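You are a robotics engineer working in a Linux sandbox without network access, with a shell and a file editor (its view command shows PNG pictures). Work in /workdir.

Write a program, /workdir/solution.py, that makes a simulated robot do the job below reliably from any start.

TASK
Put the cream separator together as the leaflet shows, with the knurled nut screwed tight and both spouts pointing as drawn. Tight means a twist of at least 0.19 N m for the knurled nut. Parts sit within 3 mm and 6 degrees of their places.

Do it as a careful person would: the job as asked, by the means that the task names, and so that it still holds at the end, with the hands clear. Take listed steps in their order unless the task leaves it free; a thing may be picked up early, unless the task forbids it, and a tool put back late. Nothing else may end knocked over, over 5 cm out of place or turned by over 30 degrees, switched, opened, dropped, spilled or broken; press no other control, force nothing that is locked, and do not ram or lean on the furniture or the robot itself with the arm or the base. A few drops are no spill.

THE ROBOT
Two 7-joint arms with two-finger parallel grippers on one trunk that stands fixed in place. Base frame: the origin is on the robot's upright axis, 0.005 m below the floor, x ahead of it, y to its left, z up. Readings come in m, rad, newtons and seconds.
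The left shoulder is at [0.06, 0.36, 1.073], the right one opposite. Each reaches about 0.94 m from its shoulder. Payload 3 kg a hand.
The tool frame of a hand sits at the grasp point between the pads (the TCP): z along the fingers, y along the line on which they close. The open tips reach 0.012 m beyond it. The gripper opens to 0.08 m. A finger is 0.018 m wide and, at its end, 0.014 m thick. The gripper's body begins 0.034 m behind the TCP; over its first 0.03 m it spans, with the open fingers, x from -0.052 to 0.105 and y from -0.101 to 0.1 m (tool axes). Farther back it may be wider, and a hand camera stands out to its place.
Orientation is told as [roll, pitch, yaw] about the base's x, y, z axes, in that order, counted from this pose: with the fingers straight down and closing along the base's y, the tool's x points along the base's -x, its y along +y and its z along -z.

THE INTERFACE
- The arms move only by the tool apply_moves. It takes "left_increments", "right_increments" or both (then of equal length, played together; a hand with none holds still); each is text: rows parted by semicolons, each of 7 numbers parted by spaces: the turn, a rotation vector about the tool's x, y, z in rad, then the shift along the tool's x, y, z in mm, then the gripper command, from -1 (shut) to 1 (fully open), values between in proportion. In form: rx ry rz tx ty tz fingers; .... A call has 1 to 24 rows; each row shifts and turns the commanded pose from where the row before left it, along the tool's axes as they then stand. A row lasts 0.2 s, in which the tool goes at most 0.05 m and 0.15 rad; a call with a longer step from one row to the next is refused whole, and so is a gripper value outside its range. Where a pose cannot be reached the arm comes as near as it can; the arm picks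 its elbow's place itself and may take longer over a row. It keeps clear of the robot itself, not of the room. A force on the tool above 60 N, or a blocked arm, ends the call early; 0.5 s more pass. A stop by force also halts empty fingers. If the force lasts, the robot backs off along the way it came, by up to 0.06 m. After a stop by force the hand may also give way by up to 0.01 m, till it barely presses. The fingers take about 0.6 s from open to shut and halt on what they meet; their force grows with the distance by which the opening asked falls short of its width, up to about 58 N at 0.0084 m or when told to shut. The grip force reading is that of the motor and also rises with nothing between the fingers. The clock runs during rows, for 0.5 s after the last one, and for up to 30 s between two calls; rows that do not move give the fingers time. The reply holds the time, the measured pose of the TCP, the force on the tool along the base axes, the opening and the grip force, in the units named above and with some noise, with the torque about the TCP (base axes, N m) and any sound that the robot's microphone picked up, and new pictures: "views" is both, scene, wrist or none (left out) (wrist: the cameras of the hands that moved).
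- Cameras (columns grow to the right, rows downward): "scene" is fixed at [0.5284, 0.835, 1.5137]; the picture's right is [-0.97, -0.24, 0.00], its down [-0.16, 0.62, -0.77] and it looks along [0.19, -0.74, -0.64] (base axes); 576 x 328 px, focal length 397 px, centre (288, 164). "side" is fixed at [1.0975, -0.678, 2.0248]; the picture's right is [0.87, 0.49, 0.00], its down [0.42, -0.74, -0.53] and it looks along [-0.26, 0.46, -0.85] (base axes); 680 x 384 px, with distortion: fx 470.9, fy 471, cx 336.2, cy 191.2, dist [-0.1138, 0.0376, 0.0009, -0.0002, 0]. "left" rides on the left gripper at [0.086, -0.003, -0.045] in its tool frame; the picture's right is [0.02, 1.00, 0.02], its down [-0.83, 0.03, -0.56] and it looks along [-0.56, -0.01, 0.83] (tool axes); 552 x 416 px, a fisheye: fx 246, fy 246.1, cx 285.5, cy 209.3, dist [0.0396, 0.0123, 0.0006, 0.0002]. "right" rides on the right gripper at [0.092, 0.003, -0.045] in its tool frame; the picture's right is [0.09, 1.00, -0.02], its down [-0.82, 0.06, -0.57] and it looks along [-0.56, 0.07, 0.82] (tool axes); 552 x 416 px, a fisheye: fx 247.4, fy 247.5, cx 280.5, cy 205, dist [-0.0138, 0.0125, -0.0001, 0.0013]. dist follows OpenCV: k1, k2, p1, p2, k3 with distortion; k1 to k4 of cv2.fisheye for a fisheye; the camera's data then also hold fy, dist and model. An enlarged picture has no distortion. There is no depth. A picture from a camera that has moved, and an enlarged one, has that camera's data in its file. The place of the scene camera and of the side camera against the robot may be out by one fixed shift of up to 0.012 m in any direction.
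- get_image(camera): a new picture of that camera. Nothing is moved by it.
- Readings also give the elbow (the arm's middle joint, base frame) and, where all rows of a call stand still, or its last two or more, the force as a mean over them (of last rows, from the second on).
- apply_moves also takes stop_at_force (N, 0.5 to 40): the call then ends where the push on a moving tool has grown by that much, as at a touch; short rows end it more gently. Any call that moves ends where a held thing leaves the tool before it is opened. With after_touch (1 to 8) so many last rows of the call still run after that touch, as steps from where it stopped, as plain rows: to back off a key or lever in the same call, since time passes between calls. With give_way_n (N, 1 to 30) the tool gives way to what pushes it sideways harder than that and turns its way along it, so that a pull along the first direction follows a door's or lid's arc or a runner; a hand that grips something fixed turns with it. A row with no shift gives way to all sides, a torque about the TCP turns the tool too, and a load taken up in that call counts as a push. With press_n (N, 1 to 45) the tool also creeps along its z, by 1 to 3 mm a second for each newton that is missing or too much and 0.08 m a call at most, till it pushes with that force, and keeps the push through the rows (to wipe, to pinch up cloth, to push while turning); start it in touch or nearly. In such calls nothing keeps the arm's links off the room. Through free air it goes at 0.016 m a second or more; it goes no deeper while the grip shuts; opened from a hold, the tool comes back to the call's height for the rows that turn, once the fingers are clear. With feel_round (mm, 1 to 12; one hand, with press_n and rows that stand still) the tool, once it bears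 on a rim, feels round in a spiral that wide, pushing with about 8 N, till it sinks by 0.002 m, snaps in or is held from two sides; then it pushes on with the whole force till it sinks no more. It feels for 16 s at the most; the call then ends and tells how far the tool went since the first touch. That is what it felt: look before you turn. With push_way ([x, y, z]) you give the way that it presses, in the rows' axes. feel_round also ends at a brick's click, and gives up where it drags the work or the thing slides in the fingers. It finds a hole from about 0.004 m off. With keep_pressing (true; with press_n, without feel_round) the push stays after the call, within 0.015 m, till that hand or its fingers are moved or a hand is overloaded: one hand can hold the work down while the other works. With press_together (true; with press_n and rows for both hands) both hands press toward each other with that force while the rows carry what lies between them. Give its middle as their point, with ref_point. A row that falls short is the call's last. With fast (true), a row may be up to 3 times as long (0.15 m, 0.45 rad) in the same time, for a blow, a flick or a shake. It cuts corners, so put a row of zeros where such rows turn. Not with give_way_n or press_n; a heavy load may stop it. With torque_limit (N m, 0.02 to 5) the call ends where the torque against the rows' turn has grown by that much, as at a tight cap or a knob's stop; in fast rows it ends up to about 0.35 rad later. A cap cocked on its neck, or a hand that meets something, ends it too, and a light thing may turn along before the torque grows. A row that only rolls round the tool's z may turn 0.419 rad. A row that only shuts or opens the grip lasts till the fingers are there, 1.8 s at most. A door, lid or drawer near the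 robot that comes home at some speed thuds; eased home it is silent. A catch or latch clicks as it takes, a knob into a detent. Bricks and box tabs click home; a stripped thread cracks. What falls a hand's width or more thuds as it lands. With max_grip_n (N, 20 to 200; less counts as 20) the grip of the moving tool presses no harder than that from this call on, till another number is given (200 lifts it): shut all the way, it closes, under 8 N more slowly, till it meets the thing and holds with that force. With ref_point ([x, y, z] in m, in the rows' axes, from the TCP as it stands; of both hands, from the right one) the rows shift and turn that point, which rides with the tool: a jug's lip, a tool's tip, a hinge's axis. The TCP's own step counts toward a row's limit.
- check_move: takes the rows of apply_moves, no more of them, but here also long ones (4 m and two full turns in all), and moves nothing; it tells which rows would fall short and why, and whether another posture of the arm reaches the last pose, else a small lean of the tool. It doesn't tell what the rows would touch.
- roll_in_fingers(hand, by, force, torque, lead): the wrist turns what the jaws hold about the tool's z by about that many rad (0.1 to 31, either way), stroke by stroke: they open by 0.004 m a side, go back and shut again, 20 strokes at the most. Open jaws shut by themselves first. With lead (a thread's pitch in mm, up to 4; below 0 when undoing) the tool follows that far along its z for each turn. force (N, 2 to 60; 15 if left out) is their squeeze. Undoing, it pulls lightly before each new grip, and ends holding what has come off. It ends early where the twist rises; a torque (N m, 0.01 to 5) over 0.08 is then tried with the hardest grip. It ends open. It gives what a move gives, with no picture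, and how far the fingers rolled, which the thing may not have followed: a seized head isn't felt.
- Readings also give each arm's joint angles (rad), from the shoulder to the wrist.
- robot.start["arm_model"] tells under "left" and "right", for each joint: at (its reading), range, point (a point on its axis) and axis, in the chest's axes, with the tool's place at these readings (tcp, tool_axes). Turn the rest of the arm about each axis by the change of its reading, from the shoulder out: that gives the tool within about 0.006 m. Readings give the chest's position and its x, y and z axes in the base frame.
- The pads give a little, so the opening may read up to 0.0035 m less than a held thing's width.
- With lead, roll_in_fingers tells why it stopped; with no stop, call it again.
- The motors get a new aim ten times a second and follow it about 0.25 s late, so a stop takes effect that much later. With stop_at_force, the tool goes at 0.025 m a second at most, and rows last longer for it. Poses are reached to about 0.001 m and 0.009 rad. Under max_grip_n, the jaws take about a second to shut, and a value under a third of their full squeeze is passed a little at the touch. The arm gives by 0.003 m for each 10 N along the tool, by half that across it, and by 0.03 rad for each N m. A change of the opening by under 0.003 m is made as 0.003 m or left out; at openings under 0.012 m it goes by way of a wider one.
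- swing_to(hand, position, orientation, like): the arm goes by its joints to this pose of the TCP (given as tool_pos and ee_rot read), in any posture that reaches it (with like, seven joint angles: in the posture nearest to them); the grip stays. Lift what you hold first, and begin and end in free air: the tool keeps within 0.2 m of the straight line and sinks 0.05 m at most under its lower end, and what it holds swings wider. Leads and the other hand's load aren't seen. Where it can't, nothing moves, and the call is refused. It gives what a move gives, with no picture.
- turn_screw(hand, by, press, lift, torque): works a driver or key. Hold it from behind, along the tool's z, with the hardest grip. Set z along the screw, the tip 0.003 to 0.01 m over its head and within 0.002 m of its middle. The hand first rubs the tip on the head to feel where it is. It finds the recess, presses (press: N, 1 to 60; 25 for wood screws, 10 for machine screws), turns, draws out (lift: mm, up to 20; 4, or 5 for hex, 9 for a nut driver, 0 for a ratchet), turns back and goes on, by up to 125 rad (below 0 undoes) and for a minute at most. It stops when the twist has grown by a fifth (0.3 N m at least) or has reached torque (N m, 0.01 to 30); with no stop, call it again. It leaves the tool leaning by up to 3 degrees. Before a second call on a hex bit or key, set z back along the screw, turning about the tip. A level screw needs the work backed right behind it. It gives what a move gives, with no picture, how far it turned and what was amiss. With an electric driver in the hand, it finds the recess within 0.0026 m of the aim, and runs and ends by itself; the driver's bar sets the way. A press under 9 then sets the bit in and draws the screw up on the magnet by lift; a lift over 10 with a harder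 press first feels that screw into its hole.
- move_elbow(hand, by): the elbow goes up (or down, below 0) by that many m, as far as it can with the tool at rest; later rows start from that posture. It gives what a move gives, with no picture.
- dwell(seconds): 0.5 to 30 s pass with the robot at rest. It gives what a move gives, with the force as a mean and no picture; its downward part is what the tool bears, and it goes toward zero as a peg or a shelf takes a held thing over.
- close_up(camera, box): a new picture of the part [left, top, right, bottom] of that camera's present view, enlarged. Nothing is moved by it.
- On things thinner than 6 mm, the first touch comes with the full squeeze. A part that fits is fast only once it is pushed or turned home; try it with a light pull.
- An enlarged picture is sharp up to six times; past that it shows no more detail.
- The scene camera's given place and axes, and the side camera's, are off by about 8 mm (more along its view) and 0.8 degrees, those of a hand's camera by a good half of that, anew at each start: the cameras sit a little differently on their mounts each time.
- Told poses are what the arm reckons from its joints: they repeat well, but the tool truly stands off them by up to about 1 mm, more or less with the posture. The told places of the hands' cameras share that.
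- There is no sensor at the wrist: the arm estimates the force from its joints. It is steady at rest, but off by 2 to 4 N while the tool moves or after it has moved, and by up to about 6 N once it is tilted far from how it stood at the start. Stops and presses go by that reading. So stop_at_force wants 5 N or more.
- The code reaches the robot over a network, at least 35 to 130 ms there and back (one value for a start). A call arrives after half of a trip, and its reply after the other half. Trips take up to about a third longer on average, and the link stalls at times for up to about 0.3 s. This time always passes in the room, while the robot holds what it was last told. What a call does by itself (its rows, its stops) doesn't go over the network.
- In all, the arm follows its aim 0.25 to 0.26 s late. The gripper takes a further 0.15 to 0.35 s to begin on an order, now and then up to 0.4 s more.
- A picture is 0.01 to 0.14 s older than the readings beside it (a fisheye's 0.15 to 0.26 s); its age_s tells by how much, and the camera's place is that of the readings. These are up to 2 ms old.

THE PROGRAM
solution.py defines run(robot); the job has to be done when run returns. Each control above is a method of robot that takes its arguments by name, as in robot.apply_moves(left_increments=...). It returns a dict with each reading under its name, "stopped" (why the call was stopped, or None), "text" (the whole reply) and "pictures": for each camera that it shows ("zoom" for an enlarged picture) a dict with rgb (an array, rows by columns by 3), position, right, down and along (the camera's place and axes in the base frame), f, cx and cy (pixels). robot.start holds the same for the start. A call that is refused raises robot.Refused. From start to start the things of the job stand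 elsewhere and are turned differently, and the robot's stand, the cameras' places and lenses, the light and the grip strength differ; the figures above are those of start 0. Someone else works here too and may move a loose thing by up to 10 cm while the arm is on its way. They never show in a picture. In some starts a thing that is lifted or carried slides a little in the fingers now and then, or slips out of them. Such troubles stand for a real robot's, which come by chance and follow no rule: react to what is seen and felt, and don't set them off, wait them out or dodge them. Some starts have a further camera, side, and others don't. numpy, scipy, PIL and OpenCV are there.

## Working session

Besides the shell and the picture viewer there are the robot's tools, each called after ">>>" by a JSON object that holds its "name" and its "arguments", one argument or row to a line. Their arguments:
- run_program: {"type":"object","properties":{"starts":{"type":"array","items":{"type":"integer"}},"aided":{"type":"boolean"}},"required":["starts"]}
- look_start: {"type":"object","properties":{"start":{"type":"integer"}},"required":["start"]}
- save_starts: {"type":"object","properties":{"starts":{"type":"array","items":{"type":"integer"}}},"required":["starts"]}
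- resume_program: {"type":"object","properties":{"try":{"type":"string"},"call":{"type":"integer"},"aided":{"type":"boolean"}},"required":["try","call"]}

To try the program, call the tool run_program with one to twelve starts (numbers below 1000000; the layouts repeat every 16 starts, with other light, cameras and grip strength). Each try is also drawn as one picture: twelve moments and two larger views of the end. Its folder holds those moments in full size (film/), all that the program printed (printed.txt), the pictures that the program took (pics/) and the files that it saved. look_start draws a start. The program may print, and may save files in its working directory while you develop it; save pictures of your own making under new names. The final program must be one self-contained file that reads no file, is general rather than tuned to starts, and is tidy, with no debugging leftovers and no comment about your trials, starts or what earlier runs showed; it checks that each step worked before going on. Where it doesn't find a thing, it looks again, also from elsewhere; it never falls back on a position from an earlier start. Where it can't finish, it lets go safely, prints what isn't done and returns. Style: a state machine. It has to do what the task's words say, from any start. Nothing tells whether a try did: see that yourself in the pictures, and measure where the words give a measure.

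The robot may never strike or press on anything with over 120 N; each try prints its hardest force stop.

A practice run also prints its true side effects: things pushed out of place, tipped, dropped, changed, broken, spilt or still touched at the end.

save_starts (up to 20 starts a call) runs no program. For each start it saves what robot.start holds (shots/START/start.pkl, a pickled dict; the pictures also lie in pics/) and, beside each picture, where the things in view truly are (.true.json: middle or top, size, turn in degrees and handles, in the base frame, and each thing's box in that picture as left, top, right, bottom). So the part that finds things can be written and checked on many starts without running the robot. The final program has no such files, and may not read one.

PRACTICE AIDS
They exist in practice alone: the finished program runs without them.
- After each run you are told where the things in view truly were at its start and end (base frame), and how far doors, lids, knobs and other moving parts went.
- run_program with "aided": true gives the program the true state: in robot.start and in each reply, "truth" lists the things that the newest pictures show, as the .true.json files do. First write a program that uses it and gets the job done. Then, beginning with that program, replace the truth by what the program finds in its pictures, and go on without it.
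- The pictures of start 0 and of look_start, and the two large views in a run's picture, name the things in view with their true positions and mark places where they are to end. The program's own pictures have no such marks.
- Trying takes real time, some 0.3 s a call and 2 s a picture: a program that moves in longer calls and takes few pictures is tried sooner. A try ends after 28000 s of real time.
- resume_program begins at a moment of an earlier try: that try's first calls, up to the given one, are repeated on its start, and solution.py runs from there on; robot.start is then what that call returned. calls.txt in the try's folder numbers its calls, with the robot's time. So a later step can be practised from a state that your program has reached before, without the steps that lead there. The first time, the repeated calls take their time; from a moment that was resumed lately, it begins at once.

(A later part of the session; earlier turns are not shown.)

```bash
cd /workdir/dev; wc -l src/*; cat src/50_job.py
```

```text
  103 src/10_geometry.py
  232 src/20_shapes.py
  357 src/30_vision.py
  213 src/40_hand.py
  665 src/50_job.py
 1570 total
# ---------------------------------------------------------------------------------------------
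# The job
# ---------------------------------------------------------------------------------------------

@dataclass(eq=False)
class Step:
    """One picture of the leaflet. Heights are those of the part's foot, in mm over the table."""
    shape: Shape
    onto: Shape                     # the part that centres it
    seat: float
    clear: float                    # above this height it passes over all that is built


STEPS = [
    Step(BOWL, BASE, 72, 88),
    Step(RING, BOWL, 80.4, 158),
    *(Step(DISC, BOWL, 82 + 4.35 * i, 146) for i in range(4)),
    Step(TOP_DISC, BOWL, 99.4, 146),
    Step(HOOD, BOWL, 84, 146),
    Step(NUT, BOWL, 134, 146),
    Step(MILK, BASE, 66, 146),
    Step(CREAM, MILK, 112, 146),
    Step(CHAMBER, CREAM, 142, 148),
    Step(FLOAT, CHAMBER, 155, 188),
    Step(TANK, CHAMBER, 182, 188),
    Step(PLUG, TANK, 186, 261),
]
SPINDLE_FLATS, RING_RELEASE, THREAD_START, TUBE_TOP = 84, 96, 139, 146
LEVELS = {DISC: 19, TOP_DISC: 19, RING: 19, NUT: 10, PLUG: 10, HOLDER: 10}  # on the drying board
ALL_LEVELS = np.array([0, 10, 19])
USUAL_TABLE = 0.74
SURVEY_SPOTS = [(0.6, 0.15), (0.86, 0.15), (0.86, 0.45), (0.6, 0.45)]       # mirrored on the right
BASE_VIEWS = [(0.34, 0, 0.3, 0), (0.21, 1.3, 0, 0), (0.3, 0.7, -0.3, 0), (0.2, 0.2, -0.15, 0.1),
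              (0.18, 0, 0, 0), (0.2, -0.2, -0.15, -0.1), (0.3, -0.7, -0.3, 0), (0.21, -1.3, 0, 0)]
RING_LEAN = 0.5                     # keeps the hand off the bowl's tube when it lays the ring in
NUT_TORQUE, NUT_PITCH = 0.32, 1.5   # well over the 0.19 N m asked, as the torque reading is coarse
SEEN = 0.35                         # the least match that counts as having seen a thing
MOST_SETBACKS = 8                   # in one step


@dataclass(eq=False)
class Grip:
    hand: Hand
    tool: np.ndarray                # the tool's pose when the jaws shut
    held: np.ndarray                # the part's pose in the tool frame
    opening: float                  # the jaws' opening on the way in
    width: float = 0.0              # their opening on the part; 0 while they don't hold it


class Assembly:
    """The state machine. Each state is a method that returns the next state."""

    def __init__(self, robot):
        self.robot = robot
        self.hands = [Hand(robot, "right"), Hand(robot, "left")]
        self.hand = self.hands[0]
        self.size, self.table = MM, USUAL_TABLE
        self.heading = 0.0          # of the base
        self.rails = None           # heading of the rails that the ring lies on
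        self.table_top = None       # the area between the parts, which is known to be table
        self.drawn = {}             # headings on the leaflet, counted from the base's
        self.todo = list(STEPS)
        self.built, self.loose, self.fixtures = [], [], []
        self.part = self.grip = self.goal = None
        self.setbacks, self.failed_grips = 0, []

    def run(self):
        state = self.find_base
        while state:
            state = self.advance(state)

    def advance(self, state):
        try:
            return state()
        except (Setback, self.robot.Refused) as trouble:
            print(f"{state.__name__}: {trouble}")
            self.setbacks += 1
            if state == self.finish:
                return None
            return self.recover if self.setbacks <= MOST_SETBACKS else self.finish

    # ----- Helpers -----

    @property
    def step(self):
        return self.todo[0]

    @property
    def holding(self):
        return bool(self.grip and self.grip.width and self.hand.opening > 0.5 * self.grip.width)

    def obstacles(self, without=None, floor=0.0):
        rows = [[0.7, 0.0, 2.0, self.table + floor]]
        inside = (without and without.shape in (FLOAT, PLUG)
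                  and apart(without.pose, self.built[0].pose) < 0.01)
        for body in self.loose if inside else self.built + self.loose:
            if body is not without:
                rows += columns(body)
        return np.array(rows + self.fixtures)

    def neighbours(self, body):
        return [other for other in self.built + self.loose
                if other is not self.part and apart(other.pose, body.pose) < 0.2]

    def use(self, hand):
        """Makes this the working hand and gets the other one out of its way."""
        for other in self.hands:
            if other is not hand and apart(other.aim, other.rest) > 0.02:
                self.hand = other
                self.travel(other.rest)
        self.hand = hand

    def nearest_hand(self, place):
        return min(self.hands, key=lambda hand: np.linalg.norm(hand.shoulder - place)
                   - 0.05 * (hand is self.hand))

    def travel(self, goal):
        """Takes the hand to the goal, higher than any loose part and over all else in between."""
        hand = self.hand
        points = hand.hull(hand.opening)
        if self.holding:
            points = np.vstack([points, apply(self.grip.held, body_points(self.part))])
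        obstacles = self.obstacles(floor=90 * self.size)
        way = hand.way_to(goal)
        heights = []
        for tool in way:
            beside, above = gaps(np.vstack([apply(tool, points), hand.forearm(tool)]), obstacles)
            heights.append(tool[2, 3] + max(0.0, 0.02 - above[beside < 0.02].min()))
        index = np.arange(len(way))
        heights = (heights - 0.03 * np.maximum(abs(index[:, None] - index) - 1, 0)).max(1)
        way = [shift(z=z - tool[2, 3]) @ tool for tool, z in zip(way, heights)]
        if not hand.move(*way, goal):
            raise Setback(f"the {hand.side} arm was stopped on its way")

    def view_of(self, target, distance, radius, yaw=0.0, pitch=0.0, aside=0.0):
        """Goes to look at a target, from as near to the asked side as the arm reaches."""
        hand = self.hand
        ahead = hand.bearing(target)
        poses = [hand.viewpoint(target, distance, ahead + yaw * share, pitch - back, aside)
                 for share in (1, 0.7, 0.4, 0) for back in np.arange(0, 0.85 - 0.5 * share, 0.05)]
        hand.jaw = WIDE_OPEN
        self.travel(next((tool for tool in poses if hand.strain(tool) < 0.6), poses[-1]))
        return hand.look(target, radius)

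    def tool_at(self, height):
        """The tool's pose with the held part on the separator's axis, its foot at that height."""
        return self.goal @ shift(z=height * self.size) @ inverse(self.grip.held)

    def foot_height(self):
        return ((self.hand.pose @ self.grip.held)[2, 3] - self.goal[2, 3]) / self.size

    # ----- Getting to know the scene -----

    def find_base(self):
        self.use(self.hands[0])
        for y in (-0.05, -0.25, 0.12):
            spot = np.array([0.72, y + 0.01 * self.setbacks, self.table])
            view = self.view_of(spot, 0.52, 0.27, -0.4, 0.2)
            found = [body for size in np.arange(0.88, 1.13, 0.04) * MM
                     for body in candidates(view, Body(BASE, standing(spot), size), 0.3, 1)]
            best = best_of(found, 0.45)
            if best:
                self.built, self.size = [best], best.size
                return self.measure_base
        raise Setback("the separator's base wasn't found")

    def measure_base(self):
        """A hand views the base from several sides, and its own fingers, which calibrates it."""
        self.use(next(hand for hand in self.hands if hand.base is None))
        hand, base = self.hand, self.built[0]
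        first = hand is self.hands[0]
        sightings = []
        for distance, yaw, pitch, aside in BASE_VIEWS:
            view = self.view_of(apply(base.drawing, UP * 55), distance, 0.025 + 0.25 * distance,
                                yaw + 0.05 * self.setbacks, pitch, aside)
            sizes = base.size * (1 + steps(0.08 if sightings else 0.12, 0.02))
            seen = search(view, [Body(BASE, base.pose, size) for size in sizes], 0.025)
            seen = refine([view], seen, UPRIGHT)
            if seen.match > SEEN:
                base = seen if first and not sightings else base
                sightings.append((view, seen))
        views = [view for view, _ in sightings]
        if len(views) < len(BASE_VIEWS) - 2:
            raise Setback("the base wasn't seen well enough")
        hand.mount, base, _ = calibrate(sightings, hand.told_mount, base)
        mount, base, error = calibrate(sightings + self.see_fingers(), hand.told_mount, base)
        hand.mount = mount if error < 2 else hand.told_mount
        if error >= 2:
            raise Setback("the views of the base don't agree")
        hand.base = base
        if not first:
            return self.survey
        for view in views:
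            view.eye = view.tool @ hand.mount
        bolts = best_heading(views, Body(BOLTS, base.pose, base.size), np.pi / 2)
        bolts = refine(views, bolts, (0.0005, 0.0005, 0.0005, 0, 0, 0.1))
        self.built, self.size = [base], base.size
        self.heading, self.table = heading_of(bolts.pose), base.pose[2, 3]
        return self.read_leaflet

    def see_fingers(self):
        hand, sightings = self.hand, []
        for side in (-1, 1):
            view = hand.look(apply(hand.pose, (0, side * 0.05, -0.008)), 0.03)
            view.gripper = []
            seen = search(view, [Body(FINGERS, view.tool, MM)], 0.004, axes=view.eye[:3, :3])
            sightings.append((view, refine([view], seen, UPRIGHT)))
        return [(view, seen) for view, seen in sightings if seen.match > SEEN]

    def read_leaflet(self):
        """Finds the leaflet's view from above and reads the spouts' directions off it."""
        behind = standing(place_of(self.built[0].pose), self.heading)
        for y, yaw, pitch in ((-0.08, -0.3, 0), (0.0, 0.3, 0.2), (-0.2, -0.7, 0.2), (0.15, 0, -0.2)):
            sheet = behind @ shift(0.28, y, 0.04) @ turn(y=-np.pi / 3)
            view = self.view_of(place_of(sheet), 0.42, 0.16, yaw + 0.1 * self.setbacks, pitch)
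            plan = best_of([body for size in np.arange(0.24, 0.35, 0.015) * MM
                            for body in candidates(view, Body(PLAN, sheet, size), 0.2, 1)], 0.25)
            if plan is None:
                continue
            view = self.view_of(plan.middle, 0.3, 0.05, yaw, pitch)
            sizes = plan.size * (1 + steps(0.08, 0.02))
            plan = search(view, [Body(PLAN, plan.pose, size) for size in sizes], 0.012)
            plan = refine([view], plan, (0.01, 0.01, 0.01, 0.02, 0.05, 0.15), (), (5, 4, 2.5, 2))
            drawn = {shape: drawn_direction(view, plan, shape.colour) for shape in (MILK, CREAM)}
            if plan.match > SEEN and None not in drawn.values():
                self.drawn = {**drawn, PLUG: np.pi / 2}
                face = apply(plan.pose, grid(np.arange(0, 0.3, 0.05), np.arange(-0.04, 0.42, 0.04)))
                self.fixtures += [[x + 0.025, y, 0.04, z] for x, y, z in face]
                return self.measure_base
        raise Setback("the spouts' directions couldn't be read off the leaflet")

    def survey(self):
        """Looks the table over and notes where each loose part lies."""
        wanted = [step.shape for step in self.todo] + [HOLDER]
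        found = []
        for hand in sorted(self.hands, key=lambda hand: hand is not self.hand):
            self.use(hand)
            for x, y in SURVEY_SPOTS:
                spot = np.array([x, y * hand.outward - 0.02, self.table])
                view = self.view_of(spot + UP * 0.03, 0.48, 0.21, -hand.bearing(spot), 1.04 - 1.15 * x)
                for shape in dict.fromkeys(wanted):
                    guess = Body(shape, standing(spot + UP * LEVELS.get(shape, 0) * self.size), self.size)
                    found += candidates(view, guess, 0.22, wanted.count(shape) + 1, self.built)
        self.loose = []
        for body in sorted(found, key=lambda body: -body.match):
            if body.shape in wanted and body.match > SEEN and stands_free(body, self.loose + self.built):
                wanted.remove(body.shape)
                self.loose.append(body)
        discs = [place_of(body.pose) for body in self.loose if body.shape is DISC]
        if self.rails is None:
            if len(discs) < 2:
                raise Setback("the drying board wasn't found")
            self.rails = np.median([np.arctan2(b[1] - a[1], b[0] - a[0])
                                    for a, b in product(discs, discs) if b[1] > a[1]])
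            self.table_top = Delaunay([body.middle[:2] for body in self.built + self.loose
                                       if body.match > 0.55 or body.shape in (BASE, DISC)])
            board = [apply(standing(disc, self.rails), (0, -0.036, 0)) for disc in discs]
            self.fixtures += [[x, y, 0.085, self.table + 0.004] for x, y, _ in board]
        return self.choose

    def look_for(self):
        """Looks for the part that is due: round its last place first, then all over the table."""
        shape = self.step.shape
        spots = [np.array([x, y * side, self.table]) for x, y in SURVEY_SPOTS for side in (-1, 1)]
        if self.part and self.part.shape is shape:
            spots.insert(0, np.array([*self.part.middle[:2], self.table]))
            self.loose = [body for body in self.loose if body is not self.part]
            if apart(self.part.pose, self.hand.base.pose) < 0.1 and self.seen_on_seat():
                return self.check
        for spot in sorted(spots, key=lambda spot: np.linalg.norm(spot - spots[0])):
            self.use(self.nearest_hand(spot))
            view = self.view_of(spot + UP * 0.02, 0.42, 0.19, 0.5 * np.sin(2 * self.setbacks - 2), 0.25)
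            found = [body for level in ALL_LEVELS * self.size for body in candidates(
                view, Body(shape, standing(spot + UP * level), self.size), 0.22, 5, self.built)]
            best = best_of([body for body in found if stands_free(body, self.loose + self.built)], 0.45)
            if best:
                self.part = best
                self.loose.append(best)
                return self.choose
        raise Setback(f"the {shape.name} wasn't found")

    def seen_on_seat(self):
        self.goal = standing(place_of(self.hand.base.pose), heading_of(self.part.pose))
        seated = self.part.at(self.goal @ shift(z=self.step.seat * self.size))
        seen = self.inspect(seated)
        return seen and seen.match > 0.45

    # ----- Taking a part -----

    def grips(self, hand, part):
        """Ways to take a standing part, each with a cost."""
        shape = part.shape
        opening = min(WIDE_OPEN, shape.grip_width * part.size + (0.012 if shape is RING else 0.016))
        fingers = shift(z=TIP) @ FINGERS_DOWN
        yaws = np.radians(np.arange(0, 360, 7.5))
        if shape in (RING, PLUG):
            yaws = (self.rails + np.pi / 2 if shape is RING else heading_of(part.pose)) + yaws[::24]
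< truncated lines 305-383 >
...    hand.jaw = WIDE_OPEN
        levels = hand.base.pose[2, 3] + ALL_LEVELS * self.size
        others = self.neighbours(part)
        seen, views = part, []
        for go, height, span in ((self.travel, 0.08, 0.02), (hand.move, 0.02, 0.006)):
            go(shift(z=part.top + TIP + height - grip.tool[2, 3]) @ grip.tool)
            views.append(hand.look(seen.middle, 0.8 * part.extent + span + 0.005))
            seen = search(views[-1], spun(seen, steps(0.1 * bool(part.shape.period), 0.05)), span, others)
            seen = refine(views[-1:], seen, UPRIGHT, others)
            if seen.match < SEEN:
                raise Setback(f"the {part.shape.name} is no longer where it was")
        seen = refine(views, seen, UPRIGHT, others)
        level = levels[abs(levels - seen.pose[2, 3]).argmin()]
        if abs(level - seen.pose[2, 3]) < 0.003:
            sight = seen.middle - place_of(views[-1].eye)
            seen.pose[:3, 3] += sight * (level - seen.pose[2, 3]) / sight[2]
            seen = refine(views, seen, ON_ITS_LEVEL, others, (2.5, 2))
        grip.tool = seen.pose @ inverse(part.pose) @ grip.tool
        if part.shape.grip_z < 0 and level < levels[-1]:
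            raised = shift(z=0.0005 - part.shape.grip_z * part.size) @ grip.tool
            grip.tool, grip.held = raised, inverse(raised) @ grip.tool @ grip.held
        strayed = np.linalg.norm(seen.middle - part.middle) > 0.006
        part.pose = seen.pose
        return self.choose if strayed else self.take

    def take(self):
        part, grip, hand = self.part, self.grip, self.hand
        width = part.shape.grip_width * part.size
        self.failed_grips.append(grip.tool)
        hand.jaw = grip.opening
        hand.settle(shift(z=part.top + TIP + 0.004 - grip.tool[2, 3]) @ grip.tool, within=0.6 * MM)
        if not (hand.feel_to(grip.tool, 8, 0.005) or hand.feel_to(grip.tool, 8, 0.002)):
            if hand.pose[2, 3] > grip.tool[2, 3] + 0.0015:
                raise Setback(f"the hand met something on its way to the {part.shape.name}")
        if part.shape is RING:
            hand.set_jaw(width - 0.0012, max_grip_n=200)    # squeezed harder, it goes out of round
        else:
            hand.set_jaw(0, max_grip_n=200 if part.shape.grip_radius else 40)
        if not max(width - 0.005, 0.0007) < hand.opening < width + 0.003:
            raise Setback(f"the {part.shape.name} isn't between the fingers")
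        grip.width = hand.opening
        self.loose.remove(part)
        if part.shape in (DISC, TOP_DISC):
            self.fixtures.append([*part.pose[:2, 3], 0.015, part.pose[2, 3] + 0.02])    # its peg
        if not hand.rise(0.03):
            raise Setback(f"the {part.shape.name} didn't come up with the hand")
        return self.carry

    # ----- Putting it on -----

    def carry(self):
        cost, heading = self.plan_seating(self.grip)
        if self.part.shape is not self.step.shape or cost == np.inf:
            return self.set_down
        self.goal = standing(place_of(self.hand.base.pose), heading)
        above = [self.tool_at(self.step.clear + extra) for extra in (25, 50, 75)]
        reached = [tool for tool in above[1:] if self.hand.strain(tool) < 0.5]
        self.travel(reached[-1] if reached and self.part.shape is TANK else above[0])
        return self.line_up

    def line_up(self):
        """Measures how the part sits in the fingers, and where the part is that it goes onto."""
        part, grip, hand = self.part, self.grip, self.hand
        if not self.holding:
            raise Setback(f"the {part.shape.name} has left the fingers")
        if part.shape is RING:
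            return self.lay_ring
        by_wall = part.shape.grip_radius > 0
        part.pose = hand.pose @ grip.held
        view = hand.look() if by_wall else hand.look(part.middle, part.extent + 0.012)
        seen = hunt(view, part, HELD_BY_WALL if by_wall else HELD_ACROSS, view.tool)
        if seen.match < 0.3:
            raise Setback(f"the {part.shape.name} isn't seen in the hand")
        part.pose, grip.held = seen.pose, inverse(view.tool) @ seen.pose
        onto = next(body for body in self.built if body.shape is self.step.onto)
        others = [part] + [body for body in self.built if body is not onto]
        if not by_wall:
            view = hand.look(onto.middle, min(0.8 * onto.extent + 0.012, 0.075))
        seen = refine([view], search(view, [onto], 0.002, others), ON_ITS_LEVEL, others)
        if seen.match > (0.5 if by_wall else 0.3) and apart(seen.pose, self.goal) < 0.004:
            self.goal[:2, 3] = seen.pose[:2, 3]
        return self.set_down if hand.strain(self.tool_at(self.step.seat)) == np.inf else self.lower

    def lowest_foot(self):
        """How far down the held part goes before the gripper's body meets the bowl's tube."""
        points = apply(inverse(self.grip.held), self.hand.hull(self.hand.opening))
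        over_tube = points[np.hypot(points[:, 0], points[:, 1]) < 0.017, 2]
        return TUBE_TOP + (0.003 - over_tube.min(initial=0.06)) / self.size

    def lower(self):
        """Feels the part down onto its seat."""
        shape, hand, step = self.part.shape, self.hand, self.step
        end = {DISC: max(self.lowest_foot(), step.seat + 7), NUT: THREAD_START}.get(shape, step.seat)
        hand.settle(self.tool_at(step.clear + 3), place_of(self.grip.held))
        hand.feel_to(self.tool_at(end - 2.5 * (shape is not DISC)))
        if shape is PLUG and self.foot_height() < end + 10:
            return self.press_home
        if self.foot_height() < end + 2.5:
            return self.let_go
        if shape is BOWL:
            return self.find_flats
        raise Setback(f"the {shape.name} didn't go down onto its seat")

    def find_flats(self):
        """The spindle is a hexagon: turns the bowl bit by bit till it slides on."""
        hand = self.hand
        way = -1 if hand.twist(hand.aim) > hand.twist_range.mean() else 1
        for _ in range(7):
            hand.feel_to(self.tool_at(self.step.seat), 14, 0.002)
            if self.foot_height() < SPINDLE_FLATS - 3:
                return self.let_go
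            if not self.holding:
                break
            hand.move(self.tool_at(self.step.clear))
            self.goal = self.goal @ turn(z=way * np.pi / 18)
            hand.settle(self.tool_at(self.step.clear), place_of(self.grip.held))
        raise Setback("the bowl bottom didn't go onto the spindle")

    def press_home(self):
        """The plug is a push fit over its last millimetres."""
        for force in (30, 44):
            self.hand.press_down(force)
            if self.foot_height() < self.step.seat + 1.5:
                break
        return self.let_go

    def lay_ring(self):
        """The hand can't follow the ring into the bowl, so it lets go just over the bowl's rim."""
        hand, end = self.hand, self.tool_at(RING_RELEASE)
        outward = unit(end[:3, 2] * (-1, -1, 0))
        hand.settle(shift(*0.002 * outward) @ self.tool_at(self.step.clear), (0, 0, TIP), MM, outward)
        if not (hand.feel_to(end) or hand.feel_to(end, pace=0.002)):
            raise Setback("the hand met something on its way down with the rubber ring")
        hand.settle(end, (0, 0, TIP), side=outward)
        self.release(self.grip.width + 0.0042)
        hand.move(hand.aim @ shift(z=-0.065), pace=0.02)
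        return self.check

    def release(self, opening):
        self.grip.width = 0.0
        self.hand.set_jaw(opening, max_grip_n=200)

    def let_go(self):
        shape = self.part.shape
        self.release(shape.grip_width * self.size + (0.004 if shape.grip_radius else 0.012))
        self.hand.rise(0.05)
        return self.screw if shape is NUT else self.check

    def screw(self):
        """Takes the nut from straight above and turns it till the twist tells that it is tight."""
        height = (THREAD_START + NUT.grip_z) * self.size + TIP
        places = {hand: place_of(hand.base.pose) + UP * height for hand in self.hands}
        places[self.hand] = place_of(self.goal) + UP * height
        tools = {hand: tool_pose(place, hand.bearing(place) + hand.twist_range.mean())
                 for hand, place in places.items()}
        self.use(min(self.hands, key=lambda hand: hand.strain(tools[hand]) + (hand is not self.hand)))
        hand, tool = self.hand, tools[self.hand]
        hand.jaw = NUT.grip_width * self.size + 0.012
        self.travel(shift(z=0.035) @ tool)
        hand.feel_to(tool, pace=0.005)
        hand.settle(tool)
        reply = hand.read(self.robot.roll_in_fingers(hand=hand.side, by=31, force=25,
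                                                     torque=NUT_TORQUE, lead=NUT_PITCH))
        hand.aim = hand.pose
        hand.rise(0.04)
        if "torque asked" not in (reply["stopped"] or ""):
            raise Setback("the knurled nut didn't come tight")
        return self.check

    # ----- Checking and putting right -----

    def inspect(self, seated):
        """Looks at a part that should be on its seat, if need be from several sides.

        Gives the part as it really sits, or None where it isn't seen there.
        """
        frame, views, seen = shift(*seated.middle), [], None
        first = np.clip(self.hand.twist(self.hand.aim), -1.5, 1.5)
        for yaw in (first, first - np.copysign(1.4, first), first - np.copysign(0.7, first)):
            views.append(self.view_of(seated.middle, 0.16 + 1.2 * seated.extent,
                                      seated.extent + 0.012, yaw))
            guess = best_heading(views, seated, 0.3) if seated.shape.period > np.pi else seated
            fits = [hunt(views[-1], guess, NEAR_ITS_SEAT, frame, self.built)]
            if len(views) > 1:
                fits = [refine(views, body, NEAR_ITS_SEAT, self.built, (6, 4, 2.5, 2), frame)
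                        for body in fits + [guess, seen or guess]]
            seen = best_of([body for body in fits if body.middle[2] > seated.middle[2] - 0.006], 0.25)
            if seen and self.sits_right(seen, seated, 0.0018):
                break
        return seen

    def sits_right(self, seen, seated, within=0.0026):
        shape = seen.shape
        twist = heading_of(seen.pose) - self.heading - self.drawn.get(shape, 0.0)
        return (seen.match > SEEN and np.linalg.norm(seen.middle - seated.middle) < within
                and tilt_of(seen.pose) < 0.06
                and (not shape.period or abs(wrapped(twist, shape.period)) < 0.075))

    def check(self):
        part = self.part
        part.pose = self.goal @ shift(z=self.step.seat * self.size)
        seen = self.inspect(part)
        if seen and self.sits_right(seen, part):
            self.built.append(part)
            self.todo.pop(0)
            self.part, self.setbacks, self.failed_grips = None, 0, []
            return self.choose
        if seen is None:
            raise Setback(f"the {part.shape.name} isn't seen on its seat")
        part.pose = seen.pose
        self.setbacks += 1
        if self.setbacks > MOST_SETBACKS:
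            return self.finish
        if part.shape is RING:
            return self.tuck_ring
        part.pose = standing(place_of(seen.pose), heading_of(seen.pose))
        self.loose.append(part)
        return self.choose

    def tuck_ring(self):
        """With the side of the shut fingers, pushes in the ring where it lies on the bowl's rim."""
        rim = apply(self.part.drawing, circle(RING.radius, 0)[:, :3]) - place_of(self.goal)
        spot = rim[(np.hypot(rim[:, 0], rim[:, 1]) + rim[:, 2]).argmax()]
        frame = standing(place_of(self.goal), np.arctan2(spot[1], spot[0]))
        tools = [[frame @ turn(z=off) @ shift(radius + 0.009, 0, 90 * self.size + 0.001 + TIP) @ FINGERS_DOWN
                  for radius in (np.hypot(*spot[:2]) + 0.005, 28.5 * self.size)] for off in (0, 0.4, -0.4)]
        hand, (start, end) = min(product(self.hands, tools), key=lambda way: way[0].strain(way[1][0]) > 0.8)
        self.use(hand)
        hand.jaw = 0.0
        self.travel(shift(z=0.08) @ start)
        hand.feel_to(start, pace=0.005)
        hand.settle(start)
        hand.feel_to(end, pace=0.001)
        hand.move(start, shift(z=0.08) @ start, pace=0.015)
        return self.check

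    def set_down(self):
        """Stands the held part on a free spot of the table, in reach of both arms if there is one."""
        part, grip, hand = self.part, self.grip, self.hand
        obstacles = self.obstacles()[1:]
        spots = grid(np.arange(0.5, 0.9, 0.02), steps(0.5, 0.02), (self.table,))
        spots = spots[self.table_top.find_simplex(spots[:, :2]) >= 0]
        room = gaps(spots, obstacles)[0].min(1) - part.radius
        distance = np.max([np.linalg.norm(spots - hand.shoulder, axis=1) for hand in self.hands], 0)
        ranking = np.argsort(distance - 3 * np.minimum(room, 0.06))
        points = np.vstack([hand.hull(grip.opening), apply(grip.held, body_points(part))])
        now = heading_of(hand.pose @ grip.held)
        for spot, off in product(spots[ranking[room[ranking] > 0.015]], sorted(steps(3, 0.5), key=abs)):
            tool = standing(spot, now + off) @ inverse(grip.held)
            if hand.strain(tool) < 0.5 and clearance(apply(tool, points), obstacles) > 0.01:
                self.travel(shift(z=0.025) @ tool)
                hand.feel_to(shift(z=-0.003) @ tool)
                self.release(grip.opening)
                hand.rise(0.05)
                part.pose = standing(spot, now + off)
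                self.loose.append(part)
                self.setbacks += 1
                return self.choose if self.setbacks <= MOST_SETBACKS else self.finish
        raise Setback(f"there is no free spot for the {part.shape.name}")

    def recover(self):
        """After a setback: gets the hand clear and decides where to take the job up again."""
        hand = self.hand
        if not self.holding and self.grip and self.grip.width:
            self.part.pose, self.grip.width = hand.pose @ self.grip.held, 0.0
        if self.grip and not self.holding:
            hand.set_jaw(max(hand.jaw, self.grip.opening))
        hand.rise(np.clip(self.table + 0.25 - hand.pose[2, 3], 0.0, 0.1))
        if self.holding:
            return self.set_down if self.setbacks % 3 == 0 else self.carry
        if self.hands[0].base is None:
            return self.find_base
        if not self.drawn:
            return self.read_leaflet
        if self.hands[1].base is None:
            return self.measure_base
        due = self.part and self.part.shape is self.step.shape
        return self.look_for if due and self.setbacks % 3 else self.survey

    def finish(self):
        for step in self.todo:
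            print(f"Not done: the {step.shape.name} isn't in its place.")
        if self.holding:
            self.set_down()
        self.use(self.hand)
        self.travel(self.hand.rest)


def run(robot):
    Assembly(robot).run()
```

```bash
cd /workdir/dev; sed -n 296,390p src/50_job.py
```

```text
        if shape in (RING, PLUG):
            yaws = (self.rails + np.pi / 2 if shape is RING else heading_of(part.pose)) + yaws[::24]
        for yaw in yaws:
            centre = standing(apply(part.drawing, UP * shape.grip_z), yaw)
            if not shape.grip_radius:
                for lean in steps(shape.lean, 0.075):
                    height = TIP * np.cos(lean) + 0.008 * abs(np.sin(lean))
                    tool = centre @ shift(z=height) @ turn(y=lean) @ FINGERS_DOWN
                    yield 3 * abs(lean), Grip(hand, tool, inverse(tool) @ part.pose, opening)
                continue
            for side in (-1, 1):
                wall = centre @ shift(y=side * shape.grip_radius * part.size)
                if shape is RING:
                    held = inverse(wall @ turn(x=-side * RING_LEAN) @ fingers) @ part.pose
                    yield 0, Grip(hand, wall @ fingers, held, opening)
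                elif not shape.period or abs(wrapped(yaw + side * np.pi / 2 - heading_of(part.pose))) > 0.55:
                    for lean in np.arange(0, 0.31, 0.05):
                        yield 12 * lean, Grip(hand, wall @ turn(x=-side * lean) @ fingers,
                                              inverse(wall @ fingers) @ part.pose, opening)

    def plan_seating(self, grip):
        """What it costs to put the gripped part on, and the heading at which that is best done."""
        hand, step = grip.hand, self.step
        drawn = self.heading + self.drawn.get(step.shape, 0.0)
        options = []
        for off in np.radians(np.arange(-180, 180, 15)):
            axis = standing(place_of(hand.base.pose), drawn + off)
            tools = [axis @ shift(z=height * self.size) @ inverse(grip.held)
                     for height in (step.seat - 3, step.clear + 30)]
            cost = max(hand.strain(tool) for tool in tools)
            cost += 0.1 * abs(hand.twist(tools[0]) - hand.twist(grip.tool))
            if step.shape.period and abs(wrapped(off, step.shape.period)) > 0.01:
                cost += 3 + abs(wrapped(off, step.shape.period))
            options.append((cost, drawn + off))
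        return min(options)

    def plan_grip(self, part):
        """The best grip that has room, or None. One that can't reach the seat comes last."""
        obstacles = self.obstacles(part)
        obstacles = obstacles[gaps(part.middle[None], obstacles)[0][0] < 0.35]
        options = [(cost + max(hand.strain(grip.tool), hand.strain(shift(z=0.12) @ grip.tool))
                    + 0.2 * (hand is not self.hand), grip)
                   for hand in self.hands for cost, grip in self.grips(hand, part)]
        best, least = None, np.inf
        for cost, grip in sorted(options, key=lambda option: option[0]):
            if cost >= least:
                break
            points = np.vstack([apply(grip.tool, grip.hand.hull(grip.opening)), grip.hand.forearm(grip.tool)])
            room = clearance(points, obstacles)
            if room < 0.003:
                continue
            cost += 0.02 / min(room, 0.012) - 0.02 / 0.012
            cost += 2 * sum(np.linalg.norm(turn_of(inverse(tool) @ grip.tool)) < 0.5
                            for tool in self.failed_grips)
            if cost < least and part.shape is self.step.shape:
                cost += min(self.plan_seating(grip)[0], 8)
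            if cost < least:
                best, least = grip, cost
        return best

    def choose(self):
        """Picks the next part and its grip; where there is no room, a neighbour to move away."""
        if not self.todo:
            return self.finish
        parts = [body for body in self.loose if body.shape is self.step.shape]
        if not parts:
            return self.look_for
        parts.sort(key=lambda body: apart(body.pose, self.built[0].pose))
        in_the_way = [body for body in self.loose if body not in parts and body.shape is not HOLDER
                      and apart(body.pose, parts[0].pose) < 0.08 + body.extent]
        for part in parts + sorted(in_the_way, key=lambda body: -body.top):
            self.part, self.grip = part, self.plan_grip(part)
            if self.grip:
                return self.approach
        raise Setback(f"the {self.step.shape.name} can't be reached")

    def approach(self):
        """Goes over the part and measures its place from two heights."""
        part, grip, hand = self.part, self.grip, self.grip.hand
        self.use(hand)
        hand.jaw = WIDE_OPEN
        levels = hand.base.pose[2, 3] + ALL_LEVELS * self.size
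        others = self.neighbours(part)
        seen, views = part, []
        for go, height, span in ((self.travel, 0.08, 0.02), (hand.move, 0.02, 0.006)):
            go(shift(z=part.top + TIP + height - grip.tool[2, 3]) @ grip.tool)
            views.append(hand.look(seen.middle, 0.8 * part.extent + span + 0.005))
            seen = search(views[-1], spun(seen, steps(0.1 * bool(part.shape.period), 0.05)), span, others)
            seen = refine(views[-1:], seen, UPRIGHT, others)
            if seen.match < SEEN:
                raise Setback(f"the {part.shape.name} is no longer where it was")
        seen = refine(views, seen, UPRIGHT, others)
        level = levels[abs(levels - seen.pose[2, 3]).argmin()]
        if abs(level - seen.pose[2, 3]) < 0.003:
            sight = seen.middle - place_of(views[-1].eye)
```

```bash
cd /workdir/dev; cat src/10_geometry.py src/40_hand.py
```

```text
"""Puts the cream separator together as its leaflet shows.

The parts are found by matching their outlines to the edges in the hand cameras' pictures. A state
machine (class Assembly) takes them one by one: find, grip, carry, line up, seat, let go, check.
Lengths are in metres and poses are 4x4 matrices; only the drawings of the parts are in millimetres.
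"""
import time
from dataclasses import dataclass, field
from functools import cached_property
from itertools import product

import cv2
import numpy as np
from scipy.spatial import Delaunay
from scipy.spatial.transform import Rotation

MM = 0.001
UP = np.array([0.0, 0.0, 1.0])


# ---------------------------------------------------------------------------------------------
# Poses
# ---------------------------------------------------------------------------------------------

def shift(x=0.0, y=0.0, z=0.0):
    pose = np.eye(4)
    pose[:3, 3] = x, y, z
    return pose


def turn(x=0.0, y=0.0, z=0.0):
    pose = np.eye(4)
    pose[:3, :3] = cv2.Rodrigues(np.array([x, y, z], float))[0]
    return pose


FINGERS_DOWN = np.diag([-1.0, 1.0, -1.0, 1.0])
inverse = np.linalg.inv


def apply(pose, points):
    return np.asarray(points) @ pose[:3, :3].T + pose[:3, 3]


def place_of(pose):
    return pose[:3, 3].copy()


def turn_of(pose):
    return Rotation.from_matrix(pose[:3, :3]).as_rotvec()


def heading_of(pose):
    return np.arctan2(pose[1, 0], pose[0, 0])


def tilt_of(pose):
    return np.arccos(np.clip(pose[2, 2], -1, 1))


def standing(place, heading=0.0):
    return shift(*place) @ turn(z=heading)


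def nudged(pose, by, about=None):
    """The pose shifted by by[:3] and turned by by[3:] about a point, all in the base's axes."""
    about = place_of(pose) if about is None else about
    return shift(*(about + by[:3])) @ turn(*by[3:]) @ shift(*-about) @ pose


def moved_in(frame, pose, by):
    """The pose shifted by by[:3] and turned by by[3:], along and about the axes of a frame."""
    return frame @ shift(*by[:3]) @ turn(*by[3:]) @ inverse(frame) @ pose


def between(first, second, share):
    step = np.r_[place_of(second) - place_of(first), turn_of(second @ inverse(first))]
    return nudged(first, share * step)


def apart(first, second):
    """The distance of two poses as seen from above."""
    return np.linalg.norm(first[:2, 3] - second[:2, 3])


def wrapped(angle, period=2 * np.pi):
    return (angle + period / 2) % period - period / 2


def unit(vectors):
    return vectors / (np.linalg.norm(vectors, axis=-1, keepdims=True) + 1e-12)


def steps(span, step):
    """Values from -span to span."""
    count = int(round(span / step))
    return np.arange(-count, count + 1) * step


def grid(xs, ys, zs=(0.0,)):
    return np.stack(np.meshgrid(xs, ys, zs, indexing="ij"), -1).reshape(-1, 3)


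# ---------------------------------------------------------------------------------------------
# Moving
# ---------------------------------------------------------------------------------------------

class Setback(Exception):
    """A step didn't work out."""


ARM_SPAN = 0.714                    # shoulder to wrist, just short of a stretched elbow
WRIST_BACK, WRIST_ASIDE = 0.207, 0.088      # the wrist's place, from the TCP
WIDE_OPEN = 0.08
PICTURE_AGE = 0.4                   # the arm has to stand still this long before a picture


def lean_and_yaw(tool):
    """Splits a tool pose into a turn about the upright and the lean that follows it."""
    axis = np.cross(-UP, tool[:3, 2])
    lean = unit(axis) * np.arctan2(np.linalg.norm(axis), -tool[2, 2])
    return lean, heading_of(turn(*-lean) @ tool @ FINGERS_DOWN)


def tool_pose(place, yaw=0.0, pitch=0.0):
    return standing(place, yaw) @ turn(y=pitch) @ FINGERS_DOWN


class Hand:
    def __init__(self, robot, side):
        self.robot, self.side = robot, side
        self.outward = 1 if side == "left" else -1
        self.read(robot.start)
        self.aim, self.jaw = self.pose, WIDE_OPEN
        self.lens = robot.start["pictures"][side]
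        self.told_mount = self.mount = inverse(self.pose) @ camera_pose(self.lens)
        model = robot.start["arm_model"][side]
        self.shoulder = np.add(robot.start["chest position"], model["point"][0])
        self.twist_range = np.sort(np.sign(model["axis"][6][2]) * np.array(model["range"][6]))
        self.rest = tool_pose((0.42, 0.52 * self.outward, 1.17))
        self.base = None            # the separator's base, as this arm measures it

    def read(self, reply):
        self.reply = reply
        self.pose = shift(*reply[f"{self.side}_tool_pos"])
        self.pose[:3, :3] = Rotation.from_euler("xyz", reply[f"{self.side}_ee_rot"]).as_matrix()
        self.pose = self.pose @ FINGERS_DOWN
        self.opening = reply[f"{self.side}_opening"]
        self.force = np.array(reply[f"{self.side}_wrist_force"])
        self.torque = np.array(reply[f"{self.side}_torque"])
        return reply

    def bearing(self, place):
        return np.arctan2(place[1] - self.shoulder[1], place[0] - self.shoulder[0])

    def twist(self, tool):
        """About how far the last joint is turned at a pose."""
        middle = self.twist_range.mean()
        return middle + wrapped(lean_and_yaw(tool)[1] - self.bearing(place_of(tool)) - middle)

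    def spare_reach(self, tool):
        x, y, z = apply(inverse(tool), self.shoulder)
        return ARM_SPAN - np.hypot(np.hypot(x, y) - WRIST_ASIDE, z + WRIST_BACK)

    def strain(self, tool):
        """0 for an easy pose, rising toward the arm's limits, and infinite beyond them."""
        reach = self.spare_reach(tool)
        twist = np.ptp(self.twist_range) / 2 - abs(self.twist(tool) - self.twist_range.mean()) - 0.2
        if reach < 0 or twist < 0:
            return np.inf
        return max(0, 1 - reach / 0.02) ** 2 + 0.5 * max(0, 1 - twist / 0.3)

    def way_to(self, goal):
        """Poses from here to the goal, turning the way that the last joint allows."""
        ends = [np.r_[place_of(tool), lean_and_yaw(tool)[0],
                      self.twist(tool) + self.bearing(place_of(tool))] for tool in (self.aim, goal)]
        change = ends[1] - ends[0]
        count = int(max(np.linalg.norm(change[:2]) / 0.025, np.linalg.norm(change[3:]) / 0.12)) + 2
        return [shift(*at[:3]) @ turn(*at[3:6]) @ turn(z=at[6]) @ FINGERS_DOWN
                for at in np.linspace(*ends, count)]

    def move(self, *goals, pace=0.045, spin=0.14, **options):
        """Goes through the poses in straight lines. Tells whether it did so without a stop."""
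        poses = [self.aim]
        for goal in goals:
            start, step = poses[-1], inverse(poses[-1]) @ goal
            count = int(max(np.linalg.norm(place_of(step)) / pace,
                            np.linalg.norm(turn_of(step)) / spin)) + 1
            poses += [between(start, goal, (i + 1) / count) for i in range(count)]
        for first in range(0, len(poses) - 1, 24):
            leg = poses[first:first + 25]
            rows = [[*turn_of(step), *place_of(step) / MM, 2 * self.jaw / WIDE_OPEN - 1]
                    for step in (inverse(a) @ b for a, b in zip(leg, leg[1:]))]
            text = "; ".join(" ".join(f"{value:.5f}" for value in row) for row in rows)
            self.read(self.robot.apply_moves(**{f"{self.side}_increments": text}, **options))
            if self.reply["stopped"] or "out of reach" in self.reply["text"]:
                self.aim = self.nearest_on(leg)
                return False
            self.aim = leg[-1]
        return True

    def nearest_on(self, poses):
        """Where along the poses a stopped move has left the commanded pose."""
        def gap(pose):
            miss = inverse(pose) @ self.pose
            return np.hypot(np.linalg.norm(place_of(miss)), 0.1 * np.linalg.norm(turn_of(miss)))

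        nearest = min((between(a, b, share) for a, b in zip(poses, poses[1:])
                       for share in np.linspace(0, 1, 21)), key=gap)
        return nearest if gap(nearest) < 0.004 else self.pose

    def settle(self, goal, point=(0, 0, 0), within=0.35 * MM, side=None):
        """Moves in free air till a point of the tool is where the goal pose has it.

        The joints stick in very short moves, so each try takes a run-up from above and aside.
        """
        if side is None:
            side = apply(turn(z=self.bearing(place_of(goal))), (0, 1, 0))
        run_up = shift(*0.004 * (side + UP)) @ goal
        for share in (1.0, 0.7, 0.7, 0.7, 0.0):
            self.move(run_up, run_up, goal, pace=0.02)
            error = apply(self.pose, point) - apply(goal, point)
            twist = turn_of(self.pose @ inverse(goal))
            twist *= abs(twist) > 0.007
            if np.linalg.norm(error * (1, 1, 0.5)) < within and not twist.any():
                break
            self.aim = nudged(self.aim, share * np.r_[error, twist], apply(goal, point))

    def feel_to(self, goal, force=6.0, pace=0.004):
        """Goes to the goal gently. Tells whether it got there without touching anything."""
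        return self.move(goal, pace=pace, stop_at_force=force)

    def press_down(self, force):
        way = (self.aim[:3, :3].T @ -UP).tolist()
        self.move(*[self.aim] * 8, press_n=force, push_way=way)
        self.aim = self.pose

    def rise(self, by):
        return self.feel_to(shift(z=by) @ self.aim, 25, 0.005)

    def set_jaw(self, opening, **options):
        self.jaw = float(np.clip(opening, 0, WIDE_OPEN))
        self.move(self.aim, **options)

    def viewpoint(self, target, distance, yaw, pitch, aside):
        """The tool pose from which the camera has the target that far ahead and aside."""
        tool = tool_pose((0, 0, 0), yaw, pitch)
        return shift(*(target - apply(tool @ self.mount, (aside, 0, distance)))) @ tool

    def look(self, target=None, radius=None):
        """A picture: the whole view, or an enlarged one of a ball round the target."""
        time.sleep(PICTURE_AGE)
        if target is None:
            picture = self.robot.get_image(camera=self.side)["pictures"][self.side]
        else:
            seen = apply(inverse(self.pose @ self.mount), target)
            half = max(42, self.lens["f"] * np.arctan2(radius, np.linalg.norm(seen)))
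            size = np.array(self.lens["rgb"].shape[1::-1])
            centre = np.clip(lens_pixels(self.lens, seen), half, size - half)
            box = [int(edge) for edge in (*(centre - half), *(centre + half))]
            picture = self.robot.close_up(camera=self.side, box=box)["pictures"]["zoom"]
        tool = camera_pose(picture) @ inverse(self.told_mount)
        return View(picture, tool, self.mount, self.opening)

    def hull(self, opening):
        """Points on the underside and the sides of the hand, in the tool frame."""
        camera = place_of(self.told_mount)
        boxes = finger_boxes(opening) + [
            ((-0.032, -0.035, -0.105), (0.06, 0.035, -0.078)),
            ((-0.053, -0.017, -0.08), (-0.03, 0.017, -0.044)),
            (camera + (-0.016, -0.015, -0.035), camera + (0.026, 0.015, 0.004)),
            ((-0.06, -0.09, -0.2), (0.06, 0.09, -0.105))]
        return np.vstack([grid(*(np.linspace(a, b, int((b - a) / spacing) + 2)
                                 for a, b, spacing in zip(low, high, (0.015, 0.012, 0.04))))
                          for low, high in boxes])

    def forearm(self, tool):
        """Points under the wrist and the forearm, in the base frame."""
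        toward = unit(apply(inverse(tool), self.shoulder) * (1, 1, 0))
        wrist = apply(tool, toward * WRIST_ASIDE - UP * WRIST_BACK)
        frame = standing(wrist, self.bearing(wrist)) @ turn(y=0.2)
        return apply(frame, grid(np.arange(-0.2, 0.05, 0.04), (-0.07, 0, 0.07), (-0.06,)))


def columns(body):
    """Upright columns that cover a body, as rows of x, y, radius and the height of the top."""
    shape = body.shape
    if tilt_of(body.pose) > 0.3:
        return [[*body.middle[:2], body.extent, body.middle[2] + body.extent]]
    spots = [(0, r, z) for r, z in shape.profile
             if not any(r2 >= r and z2 >= z and (r2, z2) != (r, z) for r2, z2 in shape.profile)]
    for low, high in shape.boxes:
        top = high[2] if shape is PLUG else high[2] + 10
        spots += [(x, high[1] + 2, top) for x in np.linspace(low[0] + 6, high[0] - 6, 5)]
    return [[*apply(body.drawing, (x, 0, z))[:2], r * body.size, apply(body.drawing, (x, 0, z))[2]]
            for x, r, z in spots]


def gaps(points, obstacles):
    """For each point and column: how far the point is beside it, and how far above it."""
    beside = np.hypot(points[:, None, 0] - obstacles[:, 0], points[:, None, 1] - obstacles[:, 1])
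    return beside - obstacles[:, 2], points[:, None, 2] - obstacles[:, 3]


def clearance(points, obstacles):
    return np.maximum(*gaps(points, obstacles)).min()


def body_points(body):
    """Points that span a body, in its own frame."""
    points = [circle(r, z)[::3, :3] for r, z in body.shape.profile]
    points += [grid(np.linspace(low[0], high[0], 5), (low[1], high[1]), (low[2] - 4,))
               for low, high in body.shape.boxes]
    return np.vstack(points) * body.size
```

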